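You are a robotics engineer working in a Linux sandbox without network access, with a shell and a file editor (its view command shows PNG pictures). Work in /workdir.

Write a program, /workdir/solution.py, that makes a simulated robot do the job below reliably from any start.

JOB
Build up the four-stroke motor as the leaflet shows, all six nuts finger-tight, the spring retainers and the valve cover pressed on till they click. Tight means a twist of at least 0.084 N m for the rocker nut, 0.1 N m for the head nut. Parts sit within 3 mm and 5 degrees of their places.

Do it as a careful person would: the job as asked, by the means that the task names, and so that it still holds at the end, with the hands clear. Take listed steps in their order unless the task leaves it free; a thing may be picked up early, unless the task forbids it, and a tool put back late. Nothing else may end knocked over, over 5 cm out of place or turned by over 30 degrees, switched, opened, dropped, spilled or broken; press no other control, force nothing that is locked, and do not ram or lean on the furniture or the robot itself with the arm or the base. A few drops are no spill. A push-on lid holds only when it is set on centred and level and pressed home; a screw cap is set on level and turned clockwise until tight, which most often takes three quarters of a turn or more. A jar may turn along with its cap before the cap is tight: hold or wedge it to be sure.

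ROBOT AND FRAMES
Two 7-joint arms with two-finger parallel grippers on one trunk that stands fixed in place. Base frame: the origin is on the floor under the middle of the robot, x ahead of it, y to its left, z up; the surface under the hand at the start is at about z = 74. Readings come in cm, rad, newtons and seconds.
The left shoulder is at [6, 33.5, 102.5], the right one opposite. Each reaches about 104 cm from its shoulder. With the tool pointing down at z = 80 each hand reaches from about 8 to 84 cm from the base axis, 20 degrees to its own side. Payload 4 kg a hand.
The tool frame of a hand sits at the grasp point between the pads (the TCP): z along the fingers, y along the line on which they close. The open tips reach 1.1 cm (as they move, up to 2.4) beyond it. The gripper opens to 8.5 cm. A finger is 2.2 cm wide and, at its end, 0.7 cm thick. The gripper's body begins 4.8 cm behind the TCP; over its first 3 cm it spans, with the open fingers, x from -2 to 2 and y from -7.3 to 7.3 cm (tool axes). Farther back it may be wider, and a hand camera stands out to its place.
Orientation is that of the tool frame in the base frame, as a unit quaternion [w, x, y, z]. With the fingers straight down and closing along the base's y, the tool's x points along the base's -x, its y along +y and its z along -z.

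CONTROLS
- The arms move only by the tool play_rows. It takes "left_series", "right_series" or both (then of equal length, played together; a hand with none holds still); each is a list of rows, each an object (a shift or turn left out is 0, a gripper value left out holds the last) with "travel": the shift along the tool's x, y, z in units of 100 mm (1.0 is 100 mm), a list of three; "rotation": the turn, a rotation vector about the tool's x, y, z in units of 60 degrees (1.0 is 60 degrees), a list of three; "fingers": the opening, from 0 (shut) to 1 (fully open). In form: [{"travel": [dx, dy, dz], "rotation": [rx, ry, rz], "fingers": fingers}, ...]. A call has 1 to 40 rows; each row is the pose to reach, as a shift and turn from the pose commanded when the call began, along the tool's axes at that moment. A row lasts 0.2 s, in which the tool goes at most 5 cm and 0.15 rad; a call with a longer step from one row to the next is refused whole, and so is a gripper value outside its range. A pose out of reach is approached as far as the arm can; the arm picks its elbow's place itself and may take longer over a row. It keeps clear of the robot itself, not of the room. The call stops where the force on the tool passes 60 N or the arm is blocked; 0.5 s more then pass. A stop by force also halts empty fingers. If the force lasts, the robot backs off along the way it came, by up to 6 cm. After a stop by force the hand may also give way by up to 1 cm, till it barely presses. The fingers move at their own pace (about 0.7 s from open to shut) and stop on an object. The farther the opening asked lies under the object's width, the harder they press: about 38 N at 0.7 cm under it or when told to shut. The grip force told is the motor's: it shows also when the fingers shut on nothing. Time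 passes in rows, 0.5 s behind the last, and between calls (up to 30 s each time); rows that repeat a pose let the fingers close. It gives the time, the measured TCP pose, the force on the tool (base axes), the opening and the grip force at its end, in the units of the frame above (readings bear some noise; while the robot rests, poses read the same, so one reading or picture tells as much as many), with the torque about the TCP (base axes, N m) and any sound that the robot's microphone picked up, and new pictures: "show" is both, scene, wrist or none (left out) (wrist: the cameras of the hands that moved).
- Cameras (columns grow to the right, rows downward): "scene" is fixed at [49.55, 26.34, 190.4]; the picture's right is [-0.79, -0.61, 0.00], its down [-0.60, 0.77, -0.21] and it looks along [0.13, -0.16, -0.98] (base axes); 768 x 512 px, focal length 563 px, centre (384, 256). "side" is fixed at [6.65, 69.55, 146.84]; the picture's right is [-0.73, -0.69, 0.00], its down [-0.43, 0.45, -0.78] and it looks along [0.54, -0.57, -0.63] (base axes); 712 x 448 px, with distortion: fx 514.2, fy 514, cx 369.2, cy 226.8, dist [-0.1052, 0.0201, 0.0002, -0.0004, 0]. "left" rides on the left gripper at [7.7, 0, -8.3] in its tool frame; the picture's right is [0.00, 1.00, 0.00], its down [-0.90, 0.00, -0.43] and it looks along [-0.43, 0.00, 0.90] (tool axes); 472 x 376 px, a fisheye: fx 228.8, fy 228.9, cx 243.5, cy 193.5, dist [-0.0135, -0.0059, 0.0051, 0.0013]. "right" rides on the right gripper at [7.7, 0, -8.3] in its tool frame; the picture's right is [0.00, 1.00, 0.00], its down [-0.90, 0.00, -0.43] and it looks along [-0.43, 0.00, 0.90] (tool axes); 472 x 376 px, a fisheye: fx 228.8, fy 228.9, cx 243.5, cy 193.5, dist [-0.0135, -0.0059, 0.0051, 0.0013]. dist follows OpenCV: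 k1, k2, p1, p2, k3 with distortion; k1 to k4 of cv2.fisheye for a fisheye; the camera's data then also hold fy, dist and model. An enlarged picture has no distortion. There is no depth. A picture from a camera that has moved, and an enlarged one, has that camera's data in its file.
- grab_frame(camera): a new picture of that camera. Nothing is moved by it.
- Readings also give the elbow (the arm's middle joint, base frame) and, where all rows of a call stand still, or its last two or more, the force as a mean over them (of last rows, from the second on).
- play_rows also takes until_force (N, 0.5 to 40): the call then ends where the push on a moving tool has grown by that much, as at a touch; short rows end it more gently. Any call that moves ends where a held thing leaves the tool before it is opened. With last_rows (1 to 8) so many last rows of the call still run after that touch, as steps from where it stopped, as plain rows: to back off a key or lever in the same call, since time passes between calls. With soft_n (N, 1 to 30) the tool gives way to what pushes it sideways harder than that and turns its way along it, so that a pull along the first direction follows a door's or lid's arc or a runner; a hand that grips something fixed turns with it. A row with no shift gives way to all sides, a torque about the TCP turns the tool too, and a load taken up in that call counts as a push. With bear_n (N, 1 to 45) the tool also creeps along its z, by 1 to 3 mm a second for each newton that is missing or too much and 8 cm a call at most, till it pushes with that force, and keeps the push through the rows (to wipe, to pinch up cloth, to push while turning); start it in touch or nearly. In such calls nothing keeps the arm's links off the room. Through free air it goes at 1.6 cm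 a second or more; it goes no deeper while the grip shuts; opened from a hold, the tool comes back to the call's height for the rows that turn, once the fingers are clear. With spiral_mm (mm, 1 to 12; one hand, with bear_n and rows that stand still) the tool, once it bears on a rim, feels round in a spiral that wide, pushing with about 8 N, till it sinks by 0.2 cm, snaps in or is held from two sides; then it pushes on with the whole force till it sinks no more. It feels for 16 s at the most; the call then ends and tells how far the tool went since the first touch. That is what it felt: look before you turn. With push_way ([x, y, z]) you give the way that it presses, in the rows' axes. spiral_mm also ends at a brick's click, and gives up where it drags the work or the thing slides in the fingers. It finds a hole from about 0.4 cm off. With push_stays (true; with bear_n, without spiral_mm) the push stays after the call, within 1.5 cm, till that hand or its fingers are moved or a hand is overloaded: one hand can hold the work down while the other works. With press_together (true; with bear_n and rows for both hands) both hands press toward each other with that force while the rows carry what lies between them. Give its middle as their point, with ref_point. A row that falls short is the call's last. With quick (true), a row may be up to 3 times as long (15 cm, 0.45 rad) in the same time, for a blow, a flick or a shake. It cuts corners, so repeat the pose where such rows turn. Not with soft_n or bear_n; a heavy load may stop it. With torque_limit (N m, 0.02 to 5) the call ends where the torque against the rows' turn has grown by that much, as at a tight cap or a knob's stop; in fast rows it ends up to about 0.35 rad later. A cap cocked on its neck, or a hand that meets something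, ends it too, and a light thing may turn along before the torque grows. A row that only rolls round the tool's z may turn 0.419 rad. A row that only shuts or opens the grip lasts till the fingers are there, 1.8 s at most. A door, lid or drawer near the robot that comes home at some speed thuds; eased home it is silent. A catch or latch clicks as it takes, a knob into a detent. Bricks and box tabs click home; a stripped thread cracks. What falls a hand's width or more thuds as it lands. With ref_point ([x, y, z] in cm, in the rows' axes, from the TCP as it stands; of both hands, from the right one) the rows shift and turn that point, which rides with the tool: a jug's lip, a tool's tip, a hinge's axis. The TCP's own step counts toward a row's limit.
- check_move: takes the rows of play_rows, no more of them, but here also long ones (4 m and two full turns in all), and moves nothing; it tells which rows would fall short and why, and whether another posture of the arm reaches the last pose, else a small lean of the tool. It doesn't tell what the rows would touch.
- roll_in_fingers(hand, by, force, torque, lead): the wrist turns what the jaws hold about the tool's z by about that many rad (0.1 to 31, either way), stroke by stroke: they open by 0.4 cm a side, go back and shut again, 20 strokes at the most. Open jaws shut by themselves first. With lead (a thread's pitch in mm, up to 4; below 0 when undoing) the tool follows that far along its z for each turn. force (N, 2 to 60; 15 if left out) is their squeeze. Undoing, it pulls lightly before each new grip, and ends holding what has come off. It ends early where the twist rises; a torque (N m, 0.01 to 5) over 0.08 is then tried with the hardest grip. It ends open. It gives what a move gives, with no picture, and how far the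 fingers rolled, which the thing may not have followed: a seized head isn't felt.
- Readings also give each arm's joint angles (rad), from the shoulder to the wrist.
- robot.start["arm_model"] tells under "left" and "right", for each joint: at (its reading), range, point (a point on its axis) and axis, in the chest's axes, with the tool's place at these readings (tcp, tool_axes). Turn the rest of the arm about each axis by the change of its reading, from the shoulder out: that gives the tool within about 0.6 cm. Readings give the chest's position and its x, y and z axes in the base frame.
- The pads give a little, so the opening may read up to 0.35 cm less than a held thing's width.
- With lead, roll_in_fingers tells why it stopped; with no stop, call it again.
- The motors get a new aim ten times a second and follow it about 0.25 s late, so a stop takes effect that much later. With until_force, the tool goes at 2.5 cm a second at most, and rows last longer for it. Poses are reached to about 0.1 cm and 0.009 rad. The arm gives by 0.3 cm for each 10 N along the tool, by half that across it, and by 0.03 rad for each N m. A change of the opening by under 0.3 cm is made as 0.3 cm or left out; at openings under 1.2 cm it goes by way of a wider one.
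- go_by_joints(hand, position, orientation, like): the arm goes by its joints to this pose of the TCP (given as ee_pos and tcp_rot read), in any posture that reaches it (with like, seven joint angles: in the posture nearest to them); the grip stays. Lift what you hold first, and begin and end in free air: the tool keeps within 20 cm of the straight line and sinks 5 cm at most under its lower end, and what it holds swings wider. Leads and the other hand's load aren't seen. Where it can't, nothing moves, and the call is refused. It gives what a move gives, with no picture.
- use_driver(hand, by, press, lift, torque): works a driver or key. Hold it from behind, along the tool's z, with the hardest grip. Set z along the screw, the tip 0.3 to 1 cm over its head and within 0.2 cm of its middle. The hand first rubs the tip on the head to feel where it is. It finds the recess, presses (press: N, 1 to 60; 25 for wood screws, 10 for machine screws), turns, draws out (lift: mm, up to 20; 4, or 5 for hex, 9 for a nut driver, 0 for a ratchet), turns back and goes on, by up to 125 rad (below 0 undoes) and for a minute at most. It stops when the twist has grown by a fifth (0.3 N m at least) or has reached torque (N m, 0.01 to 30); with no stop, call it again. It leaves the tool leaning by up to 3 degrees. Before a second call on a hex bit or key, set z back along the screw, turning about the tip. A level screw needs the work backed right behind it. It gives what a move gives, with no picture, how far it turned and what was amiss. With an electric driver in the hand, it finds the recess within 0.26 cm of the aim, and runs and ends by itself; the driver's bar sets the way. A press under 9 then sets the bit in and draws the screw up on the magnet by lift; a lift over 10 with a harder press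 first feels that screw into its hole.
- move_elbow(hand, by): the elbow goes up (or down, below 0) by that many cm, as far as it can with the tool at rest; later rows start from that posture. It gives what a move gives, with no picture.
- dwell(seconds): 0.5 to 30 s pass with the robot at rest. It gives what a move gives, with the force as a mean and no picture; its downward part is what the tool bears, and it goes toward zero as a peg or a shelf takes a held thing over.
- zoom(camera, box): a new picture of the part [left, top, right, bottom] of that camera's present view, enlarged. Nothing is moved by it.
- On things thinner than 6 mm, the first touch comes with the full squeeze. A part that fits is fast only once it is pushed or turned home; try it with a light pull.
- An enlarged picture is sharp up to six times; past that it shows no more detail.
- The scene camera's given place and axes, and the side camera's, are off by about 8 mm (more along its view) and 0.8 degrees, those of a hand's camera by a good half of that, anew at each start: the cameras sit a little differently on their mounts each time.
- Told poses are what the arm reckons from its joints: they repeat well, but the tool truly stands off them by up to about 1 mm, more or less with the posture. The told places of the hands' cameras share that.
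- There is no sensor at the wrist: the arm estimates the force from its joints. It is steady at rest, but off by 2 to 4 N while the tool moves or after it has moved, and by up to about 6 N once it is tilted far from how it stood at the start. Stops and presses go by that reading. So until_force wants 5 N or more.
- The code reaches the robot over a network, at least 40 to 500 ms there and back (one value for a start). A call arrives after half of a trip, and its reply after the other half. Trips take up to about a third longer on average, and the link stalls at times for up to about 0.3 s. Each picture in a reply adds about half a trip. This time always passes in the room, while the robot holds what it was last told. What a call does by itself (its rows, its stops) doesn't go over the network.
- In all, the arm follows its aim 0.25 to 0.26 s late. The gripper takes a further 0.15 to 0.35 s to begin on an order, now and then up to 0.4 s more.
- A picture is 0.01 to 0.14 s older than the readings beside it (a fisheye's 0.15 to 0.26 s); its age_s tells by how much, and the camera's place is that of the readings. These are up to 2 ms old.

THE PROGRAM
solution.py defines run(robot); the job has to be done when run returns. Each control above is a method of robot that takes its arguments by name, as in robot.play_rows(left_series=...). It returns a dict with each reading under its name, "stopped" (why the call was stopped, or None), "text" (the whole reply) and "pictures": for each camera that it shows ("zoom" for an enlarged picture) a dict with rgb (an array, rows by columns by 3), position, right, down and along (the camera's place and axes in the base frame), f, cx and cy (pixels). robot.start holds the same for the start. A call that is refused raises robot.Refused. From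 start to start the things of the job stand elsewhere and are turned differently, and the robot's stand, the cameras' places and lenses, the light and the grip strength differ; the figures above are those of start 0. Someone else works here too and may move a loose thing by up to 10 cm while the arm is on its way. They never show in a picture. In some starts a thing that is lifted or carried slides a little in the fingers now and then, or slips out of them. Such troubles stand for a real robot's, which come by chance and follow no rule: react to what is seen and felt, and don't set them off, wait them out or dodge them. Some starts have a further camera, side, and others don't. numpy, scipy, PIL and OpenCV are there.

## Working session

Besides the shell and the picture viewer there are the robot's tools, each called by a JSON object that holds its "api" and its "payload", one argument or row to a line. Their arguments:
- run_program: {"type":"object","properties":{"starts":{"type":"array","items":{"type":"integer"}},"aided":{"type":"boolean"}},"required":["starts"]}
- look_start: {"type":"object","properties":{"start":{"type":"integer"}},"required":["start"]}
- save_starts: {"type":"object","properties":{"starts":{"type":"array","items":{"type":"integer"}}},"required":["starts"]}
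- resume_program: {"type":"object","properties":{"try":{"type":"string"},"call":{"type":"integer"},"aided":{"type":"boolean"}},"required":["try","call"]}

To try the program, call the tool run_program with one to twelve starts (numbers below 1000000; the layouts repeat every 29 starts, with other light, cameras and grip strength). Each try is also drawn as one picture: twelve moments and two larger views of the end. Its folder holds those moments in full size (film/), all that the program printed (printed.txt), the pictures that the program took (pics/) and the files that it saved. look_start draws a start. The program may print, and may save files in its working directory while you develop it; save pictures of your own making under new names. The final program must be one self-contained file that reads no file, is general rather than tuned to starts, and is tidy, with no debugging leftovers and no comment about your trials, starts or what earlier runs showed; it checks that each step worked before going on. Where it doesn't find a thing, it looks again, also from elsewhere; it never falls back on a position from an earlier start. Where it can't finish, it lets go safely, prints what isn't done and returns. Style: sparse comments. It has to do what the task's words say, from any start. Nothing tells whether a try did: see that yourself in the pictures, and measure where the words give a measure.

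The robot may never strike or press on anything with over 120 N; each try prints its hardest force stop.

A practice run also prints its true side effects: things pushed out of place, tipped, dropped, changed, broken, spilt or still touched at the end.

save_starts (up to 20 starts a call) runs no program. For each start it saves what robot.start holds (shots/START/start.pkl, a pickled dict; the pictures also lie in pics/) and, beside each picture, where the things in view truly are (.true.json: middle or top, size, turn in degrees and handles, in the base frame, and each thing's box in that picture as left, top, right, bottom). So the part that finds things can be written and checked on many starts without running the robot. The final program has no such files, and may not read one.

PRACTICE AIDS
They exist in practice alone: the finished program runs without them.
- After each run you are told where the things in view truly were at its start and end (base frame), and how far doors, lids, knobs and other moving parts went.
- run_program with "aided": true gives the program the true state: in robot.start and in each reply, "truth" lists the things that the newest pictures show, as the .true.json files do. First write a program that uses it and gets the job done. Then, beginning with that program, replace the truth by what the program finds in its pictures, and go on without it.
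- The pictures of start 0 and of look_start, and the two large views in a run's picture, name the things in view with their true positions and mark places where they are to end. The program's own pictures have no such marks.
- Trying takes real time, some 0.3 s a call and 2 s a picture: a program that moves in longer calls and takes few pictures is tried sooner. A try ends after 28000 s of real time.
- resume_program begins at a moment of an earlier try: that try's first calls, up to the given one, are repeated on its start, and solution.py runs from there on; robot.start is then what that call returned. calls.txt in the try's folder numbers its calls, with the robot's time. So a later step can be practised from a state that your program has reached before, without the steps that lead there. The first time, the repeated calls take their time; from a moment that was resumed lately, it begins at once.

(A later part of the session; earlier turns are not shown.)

```bash
cd /workdir; cat src/20_view.py src/25_fit.py src/27_detect.py
```

```text
# ---------------------------------------------------------------- pictures

class View:
    """A pinhole picture with its camera's pose."""

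    def __init__(self, rgb, pose, f, centre, tool=None, width=8.5):
        self.rgb, self.pose, self.f, self.centre = rgb, pose, f, np.array(centre, float)
        self.tool, self.width, self.size = tool, width, vec(*rgb.shape[1::-1])

    def pixel(self, points):
        local = (np.asarray(points, float) - self.pose.p) @ self.pose.R
        return self.f * local[..., :2] / np.maximum(local[..., 2:], 0.1) + self.centre

    def on_level(self, pixels, z):
        flat_ray = (np.asarray(pixels, float) - self.centre) / self.f
        ray = np.concatenate([flat_ray, np.ones_like(flat_ray[..., :1])], axis=-1) @ self.pose.R.T
        return self.pose.p + ray * (z - self.pose.p[2]) / np.minimum(ray[..., 2:], -1e-3)

    def shows(self, pixels, border=3):
        return np.all((pixels >= border) & (pixels <= self.size - 1 - border), axis=-1)

    def scale(self, point):
        """Pixels to a cm at this point."""
        return self.f / np.maximum((point - self.pose.p) @ self.pose.R[:, 2], 0.1)

    def sideways(self, points, normals):
        """The way in which each point must move to shift its pixel along the normal."""
        local = (points - self.pose.p) @ self.pose.R
        return np.column_stack([normals, -np.sum(normals * local[:, :2], axis=1) / local[:, 2]]) @ self.pose.R.T

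    @cached_property
    def smooth(self):
        """The picture, evened out, in hundredths."""
        return np.int16(cv2.GaussianBlur(100 * np.sqrt(self.rgb * np.float32(255)), (0, 0), 0.9))

    @cached_property
    def trend(self):
        """The run of the edges at each pixel, as a doubled angle, in hundredths."""
        gx, gy = (cv2.Sobel(self.smooth, cv2.CV_32F, dx, 1 - dx, scale=1 / 800) for dx in (1, 0))
        xx, yy, xy = (np.einsum("ijk,ijk->ij", a, b) for a, b in ((gx, gx), (gy, gy), (gx, gy)))
        doubled = np.dstack([xx - yy, 2 * xy]) / (xx + yy + 12)[..., None]
        return np.int16(np.round(100 * cv2.GaussianBlur(doubled, (0, 0), 0.8)))

    def tint(self):
        """Red over green and green over blue, as logarithms, taken from those of the table's wood."""
        light = np.log(cv2.GaussianBlur(self.rgb.astype(np.float32), (0, 0), 1.2) + 6)
        tint = light[..., :2] - light[..., 1:]
        some = tint[::4, ::4].reshape(-1, 2)
        counts, reds, yellows = np.histogram2d(*some.T, bins=40, range=((0.1, 0.5), (0.15, 0.7)))
        i, j = np.unravel_index(ndimage.gaussian_filter(counts, 1.5).argmax(), counts.shape)
        wood = some[(np.abs(some - (reds[i], yellows[j])) < (0.06, 0.1)).all(axis=1)]
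        return tint - (np.median(wood, axis=0) if len(wood) else np.float32((0.25, 0.35)))

    @cached_property
    def masks(self):
        red, green = cv2.split(self.tint())
        warm, yellow = red + green, green - red
        wood = ((np.abs(yellow) < 0.06) | (warm > 0.2) & (np.abs(yellow) < 0.14)) & (warm > -0.2)
        sigma = 0.25 * self.scale(self.on_level(self.size / 2, TABLE))
        local = cv2.GaussianBlur(np.clip(yellow, -0.06, 0.06), (0, 0), min(sigma, 12))
        pale = (local > 0.024) & (yellow < 0.14) & (np.abs(warm) < 0.25)
        light = cv2.GaussianBlur(self.rgb[..., 0], (0, 0), 1.2)
        dark, glaring = light < 0.3 * np.percentile(light[::4, ::4], 70), light > 235
        foreign = (warm < -0.3) & (green < -0.17) | (red > 0.45) | dark & (warm < -0.1) | (yellow > 0.2) & (warm > 0.1) & ~glaring
        masks = {"grey": (yellow < -0.06) & (red < 0.15) & (warm > -0.8), "blue": (yellow < -0.18) & (warm < -0.65),
                 "brass": (yellow > 0.15) & (red > -0.35), "green": (yellow > 0.25) & (red < -0.35), "red": red > 0.45,
                 "pale": pale, "wood": wood, "foreign": foreign, "crisp": np.hypot(*cv2.split(self.trend)) > 65}
        return {name: np.packbits(mask, axis=1) for name, mask in masks.items()}

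    def mask(self, name):
        return np.unpackbits(self.masks[name], axis=1, count=self.rgb.shape[1]).view(bool)

    def cover(self, things, margin=0.0):
        """The pixels that these (shape, pose) take up."""
        mask = np.zeros(self.rgb.shape[:2], np.uint8)
        for shape, pose in things:
            thickness = int(2 * margin * min(self.scale(pose(shape.centre)), 200))
            for body in shape.bodies:
                hull = cv2.convexHull(np.clip(self.pixel(pose(body)), -9000, 9000).round().astype(np.int32))
                cv2.fillConvexPoly(mask, hull, 1)
                if thickness:
                    cv2.polylines(mask, [hull], True, 1, thickness)
        return mask > 0

    @property
    def hand(self):
        return finger_shape(round(self.width, 1)), self.tool

    @staticmethod
    def sample(image, pixels):
        shape = pixels.shape[:-1]
        u = pixels.reshape(-1, 2).astype(np.float32)
        count = len(u)
        u = np.pad(u, ((0, -count % 1024 if count else 1024), (0, 0))).reshape(-1, 1024, 2)
        out = cv2.remap(image, u[..., 0], u[..., 1], cv2.INTER_LINEAR, borderMode=cv2.BORDER_REPLICATE)
        return out.reshape(-1, image.shape[2])[:count].reshape(*shape, image.shape[2]) / np.float32(100)

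    def project(self, points, tangents):
        pixels = self.pixel(points)
        along = unit(self.pixel(points + 0.01 * tangents) - pixels)
        return pixels, np.stack([-along[..., 1], along[..., 0]], axis=-1)

    def edge_offsets(self, pixels, normals, reach):
        """How far along each normal the best edge lies, and how strong it is."""
        steps = np.arange(-reach - 1.5, reach + 1.51, 0.5)
        profile = self.sample(self.smooth, pixels[:, None] + steps[:, None] * normals[:, None])
        slope = np.linalg.norm(profile[:, 3:] - profile[:, :-3], axis=2) / 1.5
        steps = steps[:-3] + 0.75
        inner = slope[:, 1:-1]
        peak = (inner >= slope[:, 2:]) & (inner > slope[:, :-2])
        merit = peak * np.sqrt(inner) * np.exp(-0.5 * (steps[1:-1] / reach) ** 2)
        k, i = merit.argmax(axis=1) + 1, np.arange(len(pixels))
        a, b, c = slope[i, k - 1], slope[i, k], slope[i, k + 1]
        return steps[k] + 0.25 * (a - c) / np.minimum(a - 2 * b + c, -1e-6), b * (merit.max(axis=1) > 0)


def merge(tiles, centre, half):
    """One picture, looking straight down, from tiles that were taken at the same pose."""
    eye = tiles[0].pose.p
    f = float(np.mean([t.f for t in tiles]))
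    per_cm = f / (eye[2] - TABLE)
    size = int(2 * half * per_cm)
    axes = np.column_stack([-EY, -EX, -UP])
    middle = size / 2 - per_cm * ((centre - eye) @ axes)[:2]
    whole = View(np.zeros((size, size, 3), np.uint8), Pose(eye, axes), f, middle, tiles[0].tool, tiles[0].width)
    corners = np.float32([(0, 0), (size, 0), (size, size), (0, size)])
    total, weight = np.zeros((size, size, 3), np.float32), np.zeros((size, size), np.float32)
    for tile in tiles:
        warp = cv2.getPerspectiveTransform(np.float32(tile.pixel(whole.on_level(corners, TABLE))), corners)
        inside = np.minimum.outer(*(np.minimum(np.arange(n), np.arange(n)[::-1]) for n in tile.rgb.shape[:2]))
        colour, share = (cv2.warpPerspective(np.float32(image), warp, (size, size))
                         for image in (tile.rgb, np.clip((inside - 1) / 30, 0, 1) ** 2))
        both = (share > 0.05) & (weight > 0.05)
        if both.sum() > 200:
            colour *= np.median((total[both] / weight[both, None] + 1) / (colour[both] + 1), axis=0)
        total += colour * share[..., None]
        weight += share
    whole.rgb = np.uint8(np.minimum(total / np.maximum(weight, 1e-6)[..., None], 255))
    return whole


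# ---------------------------------------------------------------- finding shapes in pictures

def visible(view, shape, pose, screens=(), most=2000):
    """The shape's edges that the view shows, as points, pixels and normals. Screens: (shape, pose) in the way."""
    points, tangents = shape.outline(pose.inv()(view.pose.p), most)
    points, tangents = pose(points), tangents @ pose.R.T
    pixels, normals = view.project(points, tangents)
    keep = view.shows(pixels) & (np.abs(np.sum(tangents * unit(points - view.pose.p), axis=1)) < 0.97)
    for other, place in screens:
        keep &= ~other.hides(place.inv()(points), place.inv()(view.pose.p), 0.04)
    return points[keep], pixels[keep], normals[keep]


def fit(sights, pose, slack, axes=np.eye(3), reach=0.4, pivot=None, prior=None):
    """Draws a pose onto the edges of sights (view, shape, screens); slack is its likely error along and about the axes."""
    prior = prior or pose
    pivot = sights[0][1].centre if pivot is None else pivot
    stiffness = np.maximum(slack, 1e-4) ** -2.0
    finest = 2.5 / sights[0][0].scale(pose(sights[0][1].centre))
    for span in [*np.geomspace(max(reach, finest), finest, 5), finest]:
        centre, rows, offsets, weights = pose(pivot), [], [], []
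        for view, shape, screens in sights:
            points, pixels, normals = visible(view, shape, pose, screens)
            found, strength = view.edge_offsets(pixels, normals, span * view.scale(pose(shape.centre)))
            way = view.sideways(points, normals)
            rows.append(np.hstack([way @ axes, np.cross(points - centre, way) @ axes]))
            offsets.append(found / view.scale(points))
            weights.append(strength / (strength + 3))
        rows, offsets, weights = map(np.concatenate, (rows, offsets, weights))
        drift = np.concatenate([(centre - prior(pivot)) @ axes, rotvec(pose.R @ prior.R.T) @ axes])
        step = np.zeros(6)
        for scale in span * vec(1, 0.6, 0.4, 0.4):
            w = weights / (1 + ((offsets - rows @ step) / scale) ** 2) ** 2 * 30 / (weights.sum() + 10) / (0.015 + span / 5) ** 2
            step = np.linalg.solve(rows.T * w @ rows + np.diag(stiffness), rows.T @ (w * offsets) - stiffness * drift)
        pose = pose.turned(turn(axes @ step[3:]), centre).moved(axes @ step[:3])
    return pose


def agreement(view, shape, pose, screens=()):
    """How well the shape's edges are matched, from 0 to 1, and how many of them are in sight."""
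    _, pixels, normals = visible(view, shape, pose, screens)
    if len(pixels) < 8:
        return 0.0, len(pixels)
    grain = max(1.0, 0.025 * view.scale(pose.p))
    bearing = normals @ (1, 1j)
    trend = view.sample(view.trend, pixels[:, None] + grain * vec(-1, 0, 1)[:, None] * normals[:, None]) @ (1, 1j)
    return float(np.mean((trend * bearing.conj()[:, None] ** 2).real.max(axis=1))), len(pixels)


def search(view, shape, poses, radius, grain, screens=(), pivot=None):
    """Slides each of the poses about within the radius; gives (score, pose), best first."""
    pivot = shape.centre if pivot is None else pivot
    per_cm = view.scale(poses[0](pivot))
    stride = max(1, int(grain * per_cm))
    trend = cv2.GaussianBlur(view.trend, (0, 0), 0.8 * np.sqrt(stride ** 2 - 0.9))[::stride, ::stride]
    trend = (trend / np.float32(100)).view(np.complex64)[..., 0]
    n = int(np.ceil(radius * per_cm / stride))
    windows = np.lib.stride_tricks.sliding_window_view(np.pad(trend, n), (2 * n + 1, 2 * n + 1))
    found = []
    for pose in poses:
        _, pixels, normals = visible(view, shape, pose, screens, 300)
        if len(pixels) < 8:
            continue
        u, v = np.minimum(np.round(pixels / stride).astype(int), np.array(trend.shape[::-1]) - 1).T
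        score = np.tensordot(np.complex64(normals @ (1, -1j)) ** 2, windows[v, u], 1).real / (len(pixels) + 20)
        shift = (np.array(np.unravel_index(score.argmax(), score.shape))[::-1] - n) * stride
        centre = pose(pivot)
        found.append((float(score.max()), pose.moved(view.on_level(view.pixel(centre) + shift, centre[2]) - centre)))
    return sorted(found, key=lambda item: -item[0])


ON_TABLE = vec(0.5, 0.5, 0.01, 0.002, 0.002, 0.2)


def spots(view, kind, taken):
    """Places on the table where a patch of the kind's colour and size lies amid wood, with their merit."""
    height = TABLE + kind.resting(kind.laid_out)(kind.shape.centre)[2]
    r = kind.size * view.f / (view.pose.p[2] - height)
    shrink = max(1, int(r / 4))

    def blurred(mask, sigma):
        return ndimage.gaussian_filter(cv2.blur(np.float32(mask), (shrink, shrink))[::shrink, ::shrink], sigma * r / shrink)

    patch = blurred(view.mask(kind.colour) & ~taken, 0.6)
    merit = patch * blurred(view.mask("wood") & ~taken, 1.6) / (blurred(~taken, 1.6) + 0.01)
    merit *= np.minimum(1, blurred(view.mask("crisp") & ~taken, 1.0) * r / 4)
    peaks = np.argwhere((patch == ndimage.maximum_filter(patch, int(2 * r / shrink) + 1)) & (merit > 0.08))
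    inner = [np.clip(np.min([u, v, len(patch) - v, patch.shape[1] - u]) * shrink / r, 0.3, 1) for v, u in peaks]
    return [(merit[v, u] * share, view.on_level(vec(u, v) * shrink, height)) for (v, u), share in zip(peaks, inner)]


def rating(view, part, screens):
    """How well edges and colour bear the part out in this view, from 0 to 1."""
    inside, hidden = view.cover([part.body]), view.cover(screens, 0.1)
    around = view.cover([part.body], 0.8) & ~view.cover([part.body], 0.3) & ~hidden
    colour = view.mask(part.kind.colour)
    share, halo = (colour[mask].sum() / (mask.sum() + 1) for mask in (inside & ~hidden, around))
    return agreement(view, *part.body, screens)[0] * np.interp(share, (0, 0.3), (0.55, 1)) * (1 - 0.7 * halo)


def in_sight(view, part, screens):
    whole = len(part.kind.shape.outline(part.pose.inv()(view.pose.p))[0])
    return len(visible(view, *part.body, screens)[0]) / whole


def judge(part, views, screens):
    """Refines the part's pose on all views that show it, and rates it."""
    shares = np.array([in_sight(view, part, screens + [view.hand]) for view in views])
    best = [i for i in np.argsort(-shares)[:3] if shares[i] > max(0.3, 0.6 * shares.max())]
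    sights = [(views[i], part.kind.shape, screens + [views[i].hand]) for i in best]
    if sights:
        part.pose = fit(sights, part.pose, ON_TABLE, reach=0.3)
        own = [Part(part.kind, fit([sight], part.pose, vec(0.2, 0.2, 0.02, 0, 0, 0.01), reach=0.25)) for sight in sights]
        ratings = [rating(view, seen, hiding) for seen, (view, _, hiding) in zip(own, sights)]
        part.quality = float((np.mean(ratings) + max(ratings)) / 2 * min(1, 0.3 + shares.max()))
    return part


def candidates(views, kind, known, fallen=False):
    """All that might be a part of this kind on the table, apart from what is known."""
    screens = [part.body for part in known]
    offers = [(merit, spot, view) for view in views for merit, spot in spots(view, kind, view.cover(screens + [view.hand], 0.12))]
    grain, tried, found = np.clip(0.03 * kind.shape.radius, 0.07, 0.2), [], []
    for _, spot, view in sorted(offers, key=lambda offer: -offer[0]):
        if len(tried) >= (24 if kind in LARGE else 3 * kind.count + 8) or kind in LARGE and any(part.quality > 0.6 for part in found):
            break
        if spot[0] > 95 or any(norm(spot - other) < 0.3 * kind.size + 0.3 for other in tried):
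            continue
        tried.append(spot)
        near = [part.body for part in known if norm(part.centre - spot) < part.kind.shape.radius + kind.shape.radius + 6]
        showing = [v for v in views if v.shows(v.pixel(spot), -50)]
        for attitude in (kind.laid_out,) + kind.fallen * fallen:
            best = search(view, kind.shape, kind.guesses(spot, attitude, grain), 0.4 + 0.6 * kind.size, grain, near + [view.hand])
            best = [pose for score, pose in best if score > 0.07]
            turned_round = [pose for pose in best if norm(rotvec(pose.R.T @ best[0].R)) > 1.2]
            found += [judge(Part(kind, pose), showing, near) for pose in best[:1] + turned_round[:1]]
    return found


def best_outline(views, kind, guesses, slack):
    """The guess whose outline is best matched in all the views; a list of one or none."""
    def merit(pose):
        scores, counts = np.array([agreement(view, kind.shape, pose, [view.hand]) for view in views]).T
        return scores @ counts / (counts.sum() + 50)

    fits = [fit([(view, kind.shape, [view.hand]) for view in views], pose, slack, reach=0.9) for pose in guesses]
    return [Part(kind, pose, 1.0) for pose in sorted(fits, key=merit)[-1:] if merit(pose) > 0.2]


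def find_ball(views):
    grid = [Pose((x, y, TABLE + 10.4)) for x in (83, 89) for y in np.arange(-42, 43, 6)]
    offers = [offer for view in views for pose in grid if view.shows(view.pixel(pose.p), -40)
              for offer in search(view, BALL.shape, [pose], 3.5, 0.25, [view.hand])]
    return best_outline(views, BALL, [pose for _, pose in sorted(offers, key=lambda offer: -offer[0])[:4]], vec(1, 1, 0.3, 0, 0, 0))


def find_leaflets(views):
    """Each shows as a long, straight edge with wood before it and paper behind it."""
    feet = np.stack(np.meshgrid(np.arange(72, 88, 0.1), np.arange(-90, 80, 0.5), TABLE + 0.2, indexing="ij"), axis=-1)[:, :, 0]
    total, count = np.zeros((2, *feet.shape[:2]))
    for view in views:
        foreign, pixels = 100 * np.float32(view.mask("foreign"))[..., None], view.pixel(feet)
        before, behind = (view.sample(foreign, view.pixel(feet + shift))[..., 0] for shift in (-EX, vec(2, 0, 3.5)))
        total += view.shows(pixels) * (behind - 2 * before - 0.55 - view.sample(view.trend, pixels)[..., 0])
        count += view.shows(pixels)
    merit, found = ndimage.uniform_filter1d(total / np.maximum(count, 1), 84, axis=1, mode="constant"), []
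    for _ in range(LEAFLET.count):
        i, j = np.unravel_index(merit.argmax(), merit.shape)
        merit[:, max(0, j - 84):j + 84] = -9
        near = [view for view in views if abs(view.pose.p[1] - feet[i, j, 1]) < 50]
        guesses = [Pose(feet[i, j] + vec(0, y, -0.2)) for y in np.arange(-10.5, 11, 1.5)]
        found += best_outline(near, LEAFLET, guesses, vec(0.3, 1, 0, 0, 0, 0.002)) if near else []
    return found


def overlap(a, b):
    return any(p.kind.shape.hides(p.pose.inv()([q.centre - 3 * UP]), p.pose.inv()(q.centre + 4 * UP), 0.2)[0] for p, q in ((a, b), (b, a)))


def detect(views, wanted, known, doubts=(), fallen=False):
    """The best candidates for the wanted kinds; a kind is listed as often as it is wanted."""
    wanted, found = list(wanted), []
    for group in ([BLOCK], [HEAD], [GASKET], [COVER], [PLATE], [HOLDER, PEG_STAND], SMALL + (ROD,) * fallen):
        offers = [part for kind in group if kind in wanted for part in candidates(views, kind, known + found, fallen)]
        for part in offers:
            part.quality -= 0.12 * sum(other.kind is part.kind and norm(other.centre - part.centre) < 1 for other in doubts)
        for part in sorted(offers, key=lambda part: -part.quality):
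            if part.kind in wanted and part.quality > 0.25 and not any(overlap(part, other) for other in known + found):
                wanted.remove(part.kind)
                found.append(part)
    return found
```

```bash
cd /workdir; cat src/30_arm.py src/40_terrain.py src/50_plan.py
```

```text
# ---------------------------------------------------------------- one arm

UPPER, FORE, HAND = 42.1, 31.4, 31.0
SPAN = 72.6
ELBOW_UP = [-0.55, 0.35, -0.5, 1.6, 0.15, 1.3, 1.5]


def camera_pose(picture):
    axes = np.array([picture["right"], picture["down"], picture["along"]], float).T
    return Pose(picture["position"], turn(rotvec(axes)))


def between(a, b, stride=4.5, swing=0.14):
    """Poses that lead from a to b, a row apart."""
    spin = rotvec(a.R.T @ b.R)
    n = int(max(1, np.ceil(norm(b.p - a.p) / stride), np.ceil(norm(spin) / swing)))
    return [Pose(a.p + (b.p - a.p) * i / n, a.R @ turn(spin * i / n)) for i in range(1, n + 1)]


def lean(pose):
    """The turn that takes a tool from straight down to this pose's slant."""
    return rotvec(tipping(-UP, pose.R[:, 2]))


def mount_error(views):
    """How the camera sits off its given place, from pictures of the pads at several openings."""
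    tool, camera = views[0].tool, views[0].pose
    sights = [(view, pads_shape(round(view.width, 2)), ()) for view in views]
    guesses = [tool.moved(depth * camera.R[:, 2]) for depth in np.linspace(-1.5, 1.5, 7)]
    fits = []
    for _, pads in search(views[1], sights[1][1], guesses, 1.4, 0.04) + search(views[2], sights[2][1], guesses, 1.4, 0.04):
        for reach in (0.35, 0.2):
            pads = fit(sights, pads, vec(0.4, 0.4, 0.5, 0.008, 0.008, 0.008), reach=reach, pivot=tool.inv()(camera.p), prior=tool)
        fits.append((np.mean([agreement(view, shape, pads)[0] for view, shape, _ in sights]), pads))
    quality, pads = max(fits, key=lambda item: item[0])
    return quality, camera.inv() @ tool @ pads.inv() @ camera


class Arm:
    def __init__(self, robot, side):
        self.robot, self.side = robot, side
        self.sign = 1 if side == "left" else -1
        self.shoulder = np.array(robot.start["chest position"]) + robot.start["arm_model"][side]["point"][1]
        self.note(robot.start)
        self.lens = robot.start["pictures"][side]
        self.mount = self.pose.inv() @ camera_pose(self.lens)
        self.mount_error = Pose()
        self.home = Pose((40, 46 * self.sign, 106), downward(np.pi))

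    def note(self, reply, aim=None):
        def reading(name):
            return np.array(reply[f"{self.side}_{name}"], float)

        self.pose = Pose(reading("ee_pos"), Rotation.from_quat(np.roll(reading("tcp_rot"), -1)).as_matrix())
        self.force, self.width = reading("ft_force"), float(reading("grip_width"))
        self.text, self.stopped = reply["text"], reply["stopped"]
        self.aim = aim if aim and "is now the measured" not in self.text and self.is_at(aim, 1.5) else self.pose
        if "left the tool" in (self.stopped or ""):
            raise Lost("the part slipped out")

    def is_at(self, pose, within=0.3):
        return norm(pose.p - self.pose.p) < within and norm(rotvec(pose.R.T @ self.pose.R)) < 0.04

    def posture(self, pose):
        """With the elbow up: the shoulder's distance from the wrist, and the wrist's bend and roll."""
        x, y, z = np.moveaxis(pose.R, -1, 0)
        out = pose.p - HAND * z - self.shoulder
        span = np.linalg.norm(out, axis=-1, keepdims=True)
        along = np.minimum((UPPER ** 2 - FORE ** 2 + span ** 2) / (2 * span), UPPER - 0.1)
        elbow = out * along / span + unit(UP - out * out[..., 2:] / span ** 2) * np.sqrt(UPPER ** 2 - along ** 2)
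        forearm = unit(out - elbow)
        hinge = np.cross(forearm, z)
        bend = np.arccos(dot(forearm, z)) * np.sign(dot(hinge, np.cross(UP, out)))
        return span[..., 0], bend, np.arctan2(-dot(hinge, x), -dot(hinge, y))

    def within_reach(self, pose, pivot=None):
        """The pose, leant toward the shoulder about the pivot as far as the arm's length asks for."""
        axis = unit(np.cross(pose.p - self.shoulder, UP))
        for _ in range(100):
            if norm(pose.p - HAND * pose.R[:, 2] - self.shoulder) <= SPAN:
                break
            pose = pose.turned(turn(0.005 * axis), pivot)
        return pose

    def route(self, *corners, fineness=1):
        """Poses from corner to corner; the hand turns the way round that the wrist allows."""
        def yaw(pose):
            plain = heading(-(turn(lean(pose)).T @ pose.R)[:, 0])
            rough = np.pi + heading(pose.p - self.shoulder) - self.posture(pose)[2]
            return rough + wrap(plain - rough)

        path = []
        for a, b in zip(corners, corners[1:]):
            (lean_a, lean_b), (yaw_a, yaw_b) = map(lean, (a, b)), map(yaw, (a, b))
            n = fineness * int(np.ceil(max(0.1, norm(b.p - a.p) / 4.0, np.hypot(norm(lean_b - lean_a), yaw_b - yaw_a) / 0.13)))
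            path += [Pose(a.p + t * (b.p - a.p), turn(lean_a + t * (lean_b - lean_a)) @ downward(yaw_a + t * (yaw_b - yaw_a)))
                     for t in np.arange(1, n + 1) / n]
        return path

    def play(self, path, width=None, **options):
        grip = {} if width is None else {"fingers": float(np.clip(width / 8.5, 0, 1))}
        rows = [{"travel": (step.p / 10).tolist(), "rotation": (rotvec(step.R) * 3 / np.pi).tolist(), **grip}
                for step in (self.aim.inv() @ pose for pose in path)]
        reply = self.robot.play_rows(**{f"{self.side}_series": rows}, **options)
        self.note(reply, None if reply["stopped"] or "bear_n" in options else path[-1])

    def settle(self):
        for _ in range(5):
            before = self.pose
            self.note(self.robot.dwell(seconds=0.5), self.aim)
            if norm(self.pose.p - before.p) < 0.06:
                break
        if not self.is_at(self.aim, 0.12):
            self.aim = Pose(self.pose.p, self.aim.R)

    def follow(self, path, width=None):
        """Plays a path of any length, and takes it up again where the arm lags behind."""
        goal, stalls = path[-1], 0
        while stalls < 3:
            self.play((path + [goal])[:40], width)
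            if self.stopped:
                break
            if self.aim is goal:
                return
            gaps = [norm(pose.p - self.aim.p) + 10 * norm(rotvec(pose.R.T @ self.aim.R)) for pose in path[:40]]
            reached = int(np.argmin(gaps))
            stalls += reached < 38
            path = between(self.aim, path[reached])[:-1] + path[reached:]
        raise Trouble(f"the {self.side} arm did not get through")

    def move(self, pose, width=None, stride=4.5):
        self.follow(between(self.aim, pose, stride), width)

    def fingers(self, width):
        self.play([self.aim], width)

    def feel(self, pose, stride, force=6):
        """Goes toward the pose, and tells whether it met something on the way."""
        way = unit(pose.p - self.aim.p)
        for attempt in range(8):
            start, aim, path = self.pose, self.aim, between(self.aim, pose, stride)
            self.play(path[:40], until_force=force)
            if "on the row's line" in self.text:
                self.aim = Pose(aim.p + way * ((self.pose.p - aim.p) @ way), pose.R)
            if self.stopped and attempt and (self.pose.p - start.p) @ way < 0.1:
                return True
            if not self.stopped and len(path) <= 40:
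                break
        return bool((pose.p - self.pose.p) @ way > 0.13)

    def unfold(self, pose):
        """Goes by the joints into the elbow-up posture."""
        quaternion = np.roll(Rotation.from_matrix(pose.R).as_quat(), 1).tolist()
        self.note(self.robot.go_by_joints(hand=self.side, position=pose.p.tolist(), orientation=quaternion, like=ELBOW_UP), pose)

    def pixel(self, points):
        """Where points show in the hand camera's wide picture."""
        local = (self.pose @ self.mount @ self.mount_error).inv()(points)
        side = np.linalg.norm(local[:, :2], axis=1) + 1e-9
        angle = np.arctan2(side, local[:, 2])
        bent = angle * np.polyval([*self.lens["dist"][::-1], 1], angle ** 2)
        return local[:, :2] * (bent / side)[:, None] * (self.lens["f"], self.lens["fy"]) + (self.lens["cx"], self.lens["cy"])

    def zoom(self, points):
        """An enlarged picture that takes in these points."""
        pixels, size = self.pixel(np.array(points, float)), vec(*self.lens["rgb"].shape[1::-1])
        low = np.clip(np.floor(pixels.min(axis=0)), 0, size - 24)
        high = np.clip(np.ceil(pixels.max(axis=0)), low + 24, size)
        picture = self.robot.zoom(camera=self.side, box=[int(v) for v in (*low, *high)])["pictures"]["zoom"]
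        return View(picture["rgb"], camera_pose(picture) @ self.mount_error, picture["f"],
                    (picture["cx"] - 0.5, picture["cy"] - 0.5), self.pose, self.width)

    def look(self, centre, radius):
        axes = (self.pose @ self.mount).R.T[:2]
        return self.zoom(centre + radius * np.vstack([axes, -axes]))

    def overview(self, x, y, half):
        """A sharp picture of a square of the table."""
        centre, cross = vec(x, y, TABLE), (half / 2 + 1) * np.array([EX, -EX, EY, -EY])
        return merge([self.zoom(centre + half / 2 * vec(dx, dy, 0) + cross) for dx, dy in ((-1, -1), (-1, 1), (1, 1), (1, -1))], centre, half)

    def calibrate(self):
        self.mount_error, views = Pose(), []
        self.settle()
        for width in (8.5, 5.0, 2.0):
            self.fingers(width)
            y = width / 2 + 1.2
            views.append(self.zoom(self.pose([(1.1, y, -2.8), (1.1, -y, -2.8), (-1.1, 0, -2.6), (1.1, 0, 3.2)])))
        quality, self.mount_error = mount_error(views)
        return quality > 0.7


# ---------------------------------------------------------------- what stands in the way

CORNER, EXTENT, CELL = vec(20, -76), vec(90, 156), 0.1
MARGINS = (0.0, 0.1, 0.3, 0.6, 1.0, 1.6)
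CEILING, TRAY_HEIGHT = 29.0, 3.0


def clutter_map(views, parts):
    """Heights of all that is neither table nor one of the parts: what is left once the rays to bare wood are cut out."""
    cell, states, fixtures = 3 * CELL, [], [part for part in parts if part.kind in (BALL, LEAFLET)]
    for view in views:
        odd = np.uint8(view.mask("foreign") & ~view.cover([part.body for part in parts], 0.45))
        odd = cv2.morphologyEx(cv2.morphologyEx(odd, cv2.MORPH_OPEN, np.ones((5, 5))), cv2.MORPH_CLOSE, np.ones((13, 13)))
        unseen = view.cover([view.hand] + [part.body for part in fixtures], 0.5) | (view.rgb.max(axis=2) == 0)
        states.append((1 + odd) * ~unseen)
    top = np.zeros((EXTENT / cell).round().astype(int), np.float32)
    solid = np.ones(top.shape, bool)
    for height in [*np.arange(0.5, 4, 0.5), *np.arange(4, CEILING + 0.1)]:
        clear, seen = np.zeros((2, *top.shape), np.uint8)
        for view, state in zip(views, states):
            first, right, below = view.pixel(level(CORNER + cell * vec((0.5, 0.5), (0.5, 1.5), (1.5, 0.5)), TABLE + height))
            layer = cv2.warpAffine(state, np.column_stack([right - first, below - first, first]), top.shape[::-1],
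                                   flags=cv2.INTER_NEAREST | cv2.WARP_INVERSE_MAP)
            clear |= layer == 1
            seen += layer == 2
        spread = ndimage.binary_dilation(solid, iterations=2) & (seen > 1) & (3 < height < 14)
        solid = (solid & ((seen > 0) | (height > 0.5)) | spread) & (clear == 0)
        top[solid] = height + 0.5
    if len(fixtures) == BALL.count + LEAFLET.count:
        back = int((min(part.pose.p[0] for part in fixtures) - 4 - CORNER[0]) / cell)
        top[back:] = np.minimum(top[back:], TRAY_HEIGHT)
    return cv2.morphologyEx(top, cv2.MORPH_OPEN, np.ones((3, 3)))


class Terrain:
    """Heights over the table, as they are and widened by each of the margins."""

    def __init__(self, clutter, parts):
        height = np.int16(100 * clutter).repeat(3, axis=0).repeat(3, axis=1)
        bodies = sorted((part.pose(body) for part in parts for body in part.kind.shape.bodies), key=lambda body: body[:, 2].max())
        drawn = np.zeros_like(height)
        for body in bodies:
            outline = cv2.convexHull(np.int32(((body[:, :2] - CORNER) / CELL - 0.5)[:, ::-1] * 16))
            cv2.fillConvexPoly(drawn, outline, 100 * float(body[:, 2].max() - TABLE), shift=4)
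        height = np.maximum(height, drawn)
        self.layers = [height]
        for i in range(1, round(MARGINS[-1] / CELL) + 1):
            height = cv2.dilate(height, cv2.getStructuringElement((cv2.MORPH_RECT, cv2.MORPH_CROSS)[i % 2], (3, 3)))
            if np.isclose(MARGINS, i * CELL).any():
                self.layers.append(height)

    def height(self, points, layer=0):
        cells = np.clip((points[..., :2] - CORNER) / CELL, 0, vec(*self.layers[0].shape) - 1).astype(int)
        return self.layers[layer][cells[..., 0], cells[..., 1]] / 100 + TABLE

    def depth(self, points, layer):
        """How far the points would have to rise to be clear."""
        return np.max(self.height(points, layer) - points[..., 2], axis=-1)

    def room(self, tools, width):
        """The number of margins that the hand keeps in each of these poses; 0 where it touches."""
        fingers, wrist = finger_shape(round(width, 1)).skin, wrist_shape().skin
        room, left = np.zeros(len(tools.p), int), np.arange(len(tools.p))
        for layer in range(len(MARGINS) - 1):
            for stride in (23, 5, 1):
                for points, margin, gap in ((wrist, min(layer + 2, len(MARGINS) - 1), 0.3), (fingers, layer, 0.04)):
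                    batches = np.array_split(left, len(left) * len(points) // stride // 100000 + 1)
                    left = np.concatenate([batch[self.depth(tools.pick(batch)(points[::stride]), margin) < -gap] for batch in batches])
            room[left] += 1
        return room

    def free_spots(self, radius):
        """Bare places on the table that both arms reach with ease, best first."""
        distance = cv2.distanceTransform(np.uint8(self.layers[0] == 0), cv2.DIST_L2, 3) * CELL
        spots = np.array([(x, y) for x in np.arange(38, 57, 2.0) for y in np.arange(-24, 25, 2.0)])
        room = distance[tuple(((spots - CORNER) / CELL).astype(int).T)] - radius
        merit = np.minimum(room, 8) - 0.08 * np.linalg.norm(spots - (50, 0), axis=1)
        return [spots[i] for i in np.argsort(-merit) if room[i] > 1]


# ---------------------------------------------------------------- choosing an arm and a hold

SLANTS = (0, 2, 4, 6, 9, 12, 16, 20, 25, 30, 35, 40, 45, 50)
CRAMPED = vec(np.inf, 6.0, 2.5, 1.0, 0.3, 0.0)


@dataclass
class Plan:
    """Grasp is the tool's pose in the frame of the part as it lies, hold is that pose once it is held."""
    cost: float
    risk: float
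    arm: Arm
    grip: Grip
    opening: float
    grasp: Pose
    hold: Pose
    start: Pose
    goal: Pose


def slant(pose):
    return np.degrees(np.arccos(np.clip(np.abs(pose.R[..., 2, 2]), 0, 1)))


def is_upright(pose):
    return pose.R[2, 2] > 0.9


def alike(pose, period):
    """The poses in which the part would look the same."""
    if abs(pose.R[2, 2]) < 0.9:
        return [pose]
    return [pose @ flat(0, 0, 0, yaw) for yaw in np.arange(0, 2 * np.pi - 0.01, period or np.pi / 18)]


def holds(grip, start, goal):
    """Tool poses in the part's frame that keep the pads off the ground at the start and at the goal, and their costs."""
    offsets = np.array([(x, 0, z) for x in np.arange(-0.95, 0.96, 0.05) for z in np.arange(0.1, 1.21, 0.05)])
    bite = np.minimum(offsets[:, 2], 1.1 - np.abs(offsets[:, 0]))
    floors = [(start.R[2], TABLE + 0.1 - start.p[2]),
              (UP, grip.floor) if is_upright(goal) else (goal.R[2], TABLE + 0.1 - goal.p[2])]
    angles = range(-180, 180, 5) if grip.turning else sorted({side * angle for angle in SLANTS for side in (-1, 1)})
    for flip, angle in itertools.product((0, np.pi), angles):
        R = grip.axes @ downward(flip, np.radians(angle))
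        if any(R[:, 2] @ up > -0.5 or abs(R[:, 1] @ up) > 0.1 for up, _ in floors):
            continue
        tips = grip.centre + offsets @ R.T
        fits = np.all([tips @ up - 1.1 * abs(R[:, 0] @ up) > floor - 1e-3 for up, floor in floors], axis=0)
        merit = fits * (bite - 0.1 * np.abs(offsets[:, 0]) + 0.01 * offsets[:, 2])
        for i in {np.argmax(merit * (side * offsets[:, 0] > aside)) for side, aside in ((1, -1), (1, 0.57), (-1, 0.57))}:
            if merit[i] > 0.1:
                yield Pose(tips[i] - R[:, 2] * tip_depth(grip.width), R), 0.3 / bite[i] + 1.5 * (merit[i] < merit.max() - 1e-6)


def strain(arm, tools, rise, best_roll=0.0):
    """The cost of tool poses for the arm, which must also be able to rise from them."""
    span = arm.posture(tools.raised(rise))[0]
    near, bend, roll = arm.posture(tools)
    cost = (slant(tools) / 18) ** 2 + 0.12 * np.maximum(0, span - 66) + 0.1 * (roll - best_roll) ** 2 + 2 * np.maximum(0, abs(bend - 1.2) - 0.5)
    return np.where((span < SPAN) & (near > 34) & (0.35 < bend) & (bend < 1.95) & (abs(roll) < 2.7), cost, np.inf)


def tolerated(pose, grip):
    """The poses into which the closing pads may force a part that lies in this pose, and the risk of each."""
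    across, centre = unit(np.cross(UP, pose.R @ grip.axes[:, 1])), pose(grip.centre)
    for skew, sway in itertools.product(range(-grip.skew, grip.skew + 1, 10), range(-grip.sway, grip.sway + 1, 6)):
        forced = pose.turned(about_z(np.radians(skew)) @ turn(np.radians(sway) * across), centre)
        yield forced, bool(skew) + (skew / 25) ** 2 + bool(sway) + 3 * (sway / max(grip.sway, 1)) ** 2


def cheapest(terrain, arm, tools, costs, width, target, limit):
    """The index of the best of the tool poses, and its cost for want of room and of a view of the target."""
    best, order = (limit, None, 0.0), np.argsort(costs)
    for batch in (order[:3], order[3:20], order[20:]):
        batch = batch[costs[batch] < best[0]]
        if len(batch):
            eyes = tools.pick(batch)(arm.mount.p)
            sight = eyes[:, None] + np.linspace(0, 0.8, 12)[:, None] * (target[batch] - eyes)[:, None]
            risks = CRAMPED[terrain.room(tools.pick(batch), width)] + 2.5 * (terrain.depth(sight, 2) > 0)
            i = np.argmin(costs[batch] + risks)
            best = min(best, (costs[batch[i]] + risks[i], batch[i], risks[i]), key=lambda item: item[0])
    return best


def choose(arms, terrain, kind, starts, goals, step=None, rough=False):
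    """The best way to take a part in one of the starts and bring it to one of the goals, or None.

    With a step, the goals are seats on the motor. Rough allows grasps that turn or tip the part.
    """
    options, ends = [], stack(goals)
    for grip in kind.grips:
        if grip.turning == (is_upright(starts[0]) and is_upright(goals[0])) and not (rough and kind is ROCKER and grip.turning):
            continue
        ways = [(start, *way) for start in starts for way in (tolerated(start, grip) if rough else [(start, 0.0)])]
        begins, risks = stack([forced for _, forced, _ in ways]), vec(*(risk for _, _, risk in ways))
        opening = grip.width + grip.gap + 0.4 * bool(rough and grip.skew)
        for (hold, cost), arm in itertools.product(holds(grip, starts[0], goals[0]), arms):
            if (step or kind in (GASKET, HEAD)) and slant(goals[0] @ hold) > grip.slant + 0.5:
                continue
            tools = begins @ hold
            tools = tools.raised(np.maximum(0, TABLE + 0.08 - tools(finger_shape(round(opening, 1)).corners)[..., 2].min(axis=1)))
            cost += 4 * (kind is ROD and abs(unit(hold(arm.mount.p) - 5.5 * UP)[2]) > 0.96)
            taking = cost + risks + strain(arm, tools, 4.0 if kind is ROD else 2.0)
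            giving = strain(arm, ends @ hold, *((step.rise, -2.0 * bool(step.pitch)) if step else (2.0,)))
            options.append((taking.min() + giving.min(), arm, grip, opening, hold, ways, begins, tools, taking, giving))
    plan, limit = None, np.inf
    for bound, arm, grip, opening, hold, ways, begins, tools, taking, giving in sorted(options, key=lambda option: option[0]):
        if bound >= limit:
            break
        first, i, risk = cheapest(terrain, arm, tools, taking, opening, begins(kind.shape.centre), limit - giving.min())
        if i is not None:
            second, j, _ = cheapest(terrain, arm, ends @ hold, giving, grip.width + 0.6, ends(kind.shape.centre), limit - first)
            if j is not None:
                start, limit = ways[i][0], first + second
                plan = Plan(limit, risk + ways[i][2], arm, grip, opening, start.inv() @ tools.pick(i), hold, start, goals[j])
    return plan


def choose_rake(arms, terrain, part):
    """A stroke of the shut fingers that sweeps a part into the open: the arm, its first pose and its way. Or None."""
    tall = cv2.distanceTransform(np.uint8(terrain.layers[0] < 500), cv2.DIST_L2, 3) * CELL
    points, fingers = part.pose(part.kind.shape.skin[::5]) - part.centre, finger_shape(0.0).skin
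    fingers = fingers[fingers[:, 2] > -1.5]

    def ease(spot):
        far = min(norm((spot - arm.shoulder)[:2]) for arm in arms)
        return min(tall[tuple(((spot[:2] - CORNER) / CELL).astype(int))], 9) - 0.4 * max(0, far - 68)

    strokes = [(ease(part.centre + length * way) - 0.15 * length, length, way)
               for way in level(ring(1, 72), 0) @ about_z(np.pi / 72) for length in (3, 5, 7, 9, 11, 13)
               if terrain.height(part.centre + 0.8 * points + np.arange(0, length + 1)[:, None, None] * way).max() < TABLE + 0.1]
    for gain, length, way in sorted(strokes, key=lambda stroke: -stroke[0]):
        if gain < ease(part.centre) + 0.3:
            break
        tools = []
        for flip, tilt, sway in itertools.product((-1, 1), range(-12, 13, 4), range(-15, 36, 5)):
            R = turn(np.radians(sway) * np.cross(UP, way)) @ downward(heading(way) + flip * np.pi / 2, np.radians(tilt))
            tips = fingers @ R.T
            lift = TABLE + 0.12 - tips[:, 2].min() - part.centre[2]
            lead = (tips[tips[:, 2] + lift < points[:, 2].max()] @ way).max() + 0.35 - (points @ way).min()
            middle = np.cross(UP, way) * (R[:, 2] * tip_depth(0) @ np.cross(UP, way))
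            tools += [Pose(part.centre + lift * UP - lead * way - middle + aside * np.cross(UP, way), R) for aside in (0, -0.45, 0.45)]
        tools = stack(tools)
        costs = np.array([strain(arm, tools, 2.0) + strain(arm, tools.moved(length * way), 2.0) for arm in arms]) + np.tile((0, 1, 1), len(tools.p) // 3)
        left, room = np.flatnonzero(np.isfinite(costs.min(axis=0))), 9
        for along in np.linspace(0, length + 0.35, int(length / 1.5) + 2):
            room = np.minimum(room, terrain.room(tools.pick(left).moved(along * way), 0))
            left, room = left[room > 0], room[room > 0]
        if len(left):
            i = left[np.argmin(costs.min(axis=0)[left] + CRAMPED[room])]
            return arms[costs[:, i].argmin()], tools.pick(i), (length + 0.35) * way
    return None
```

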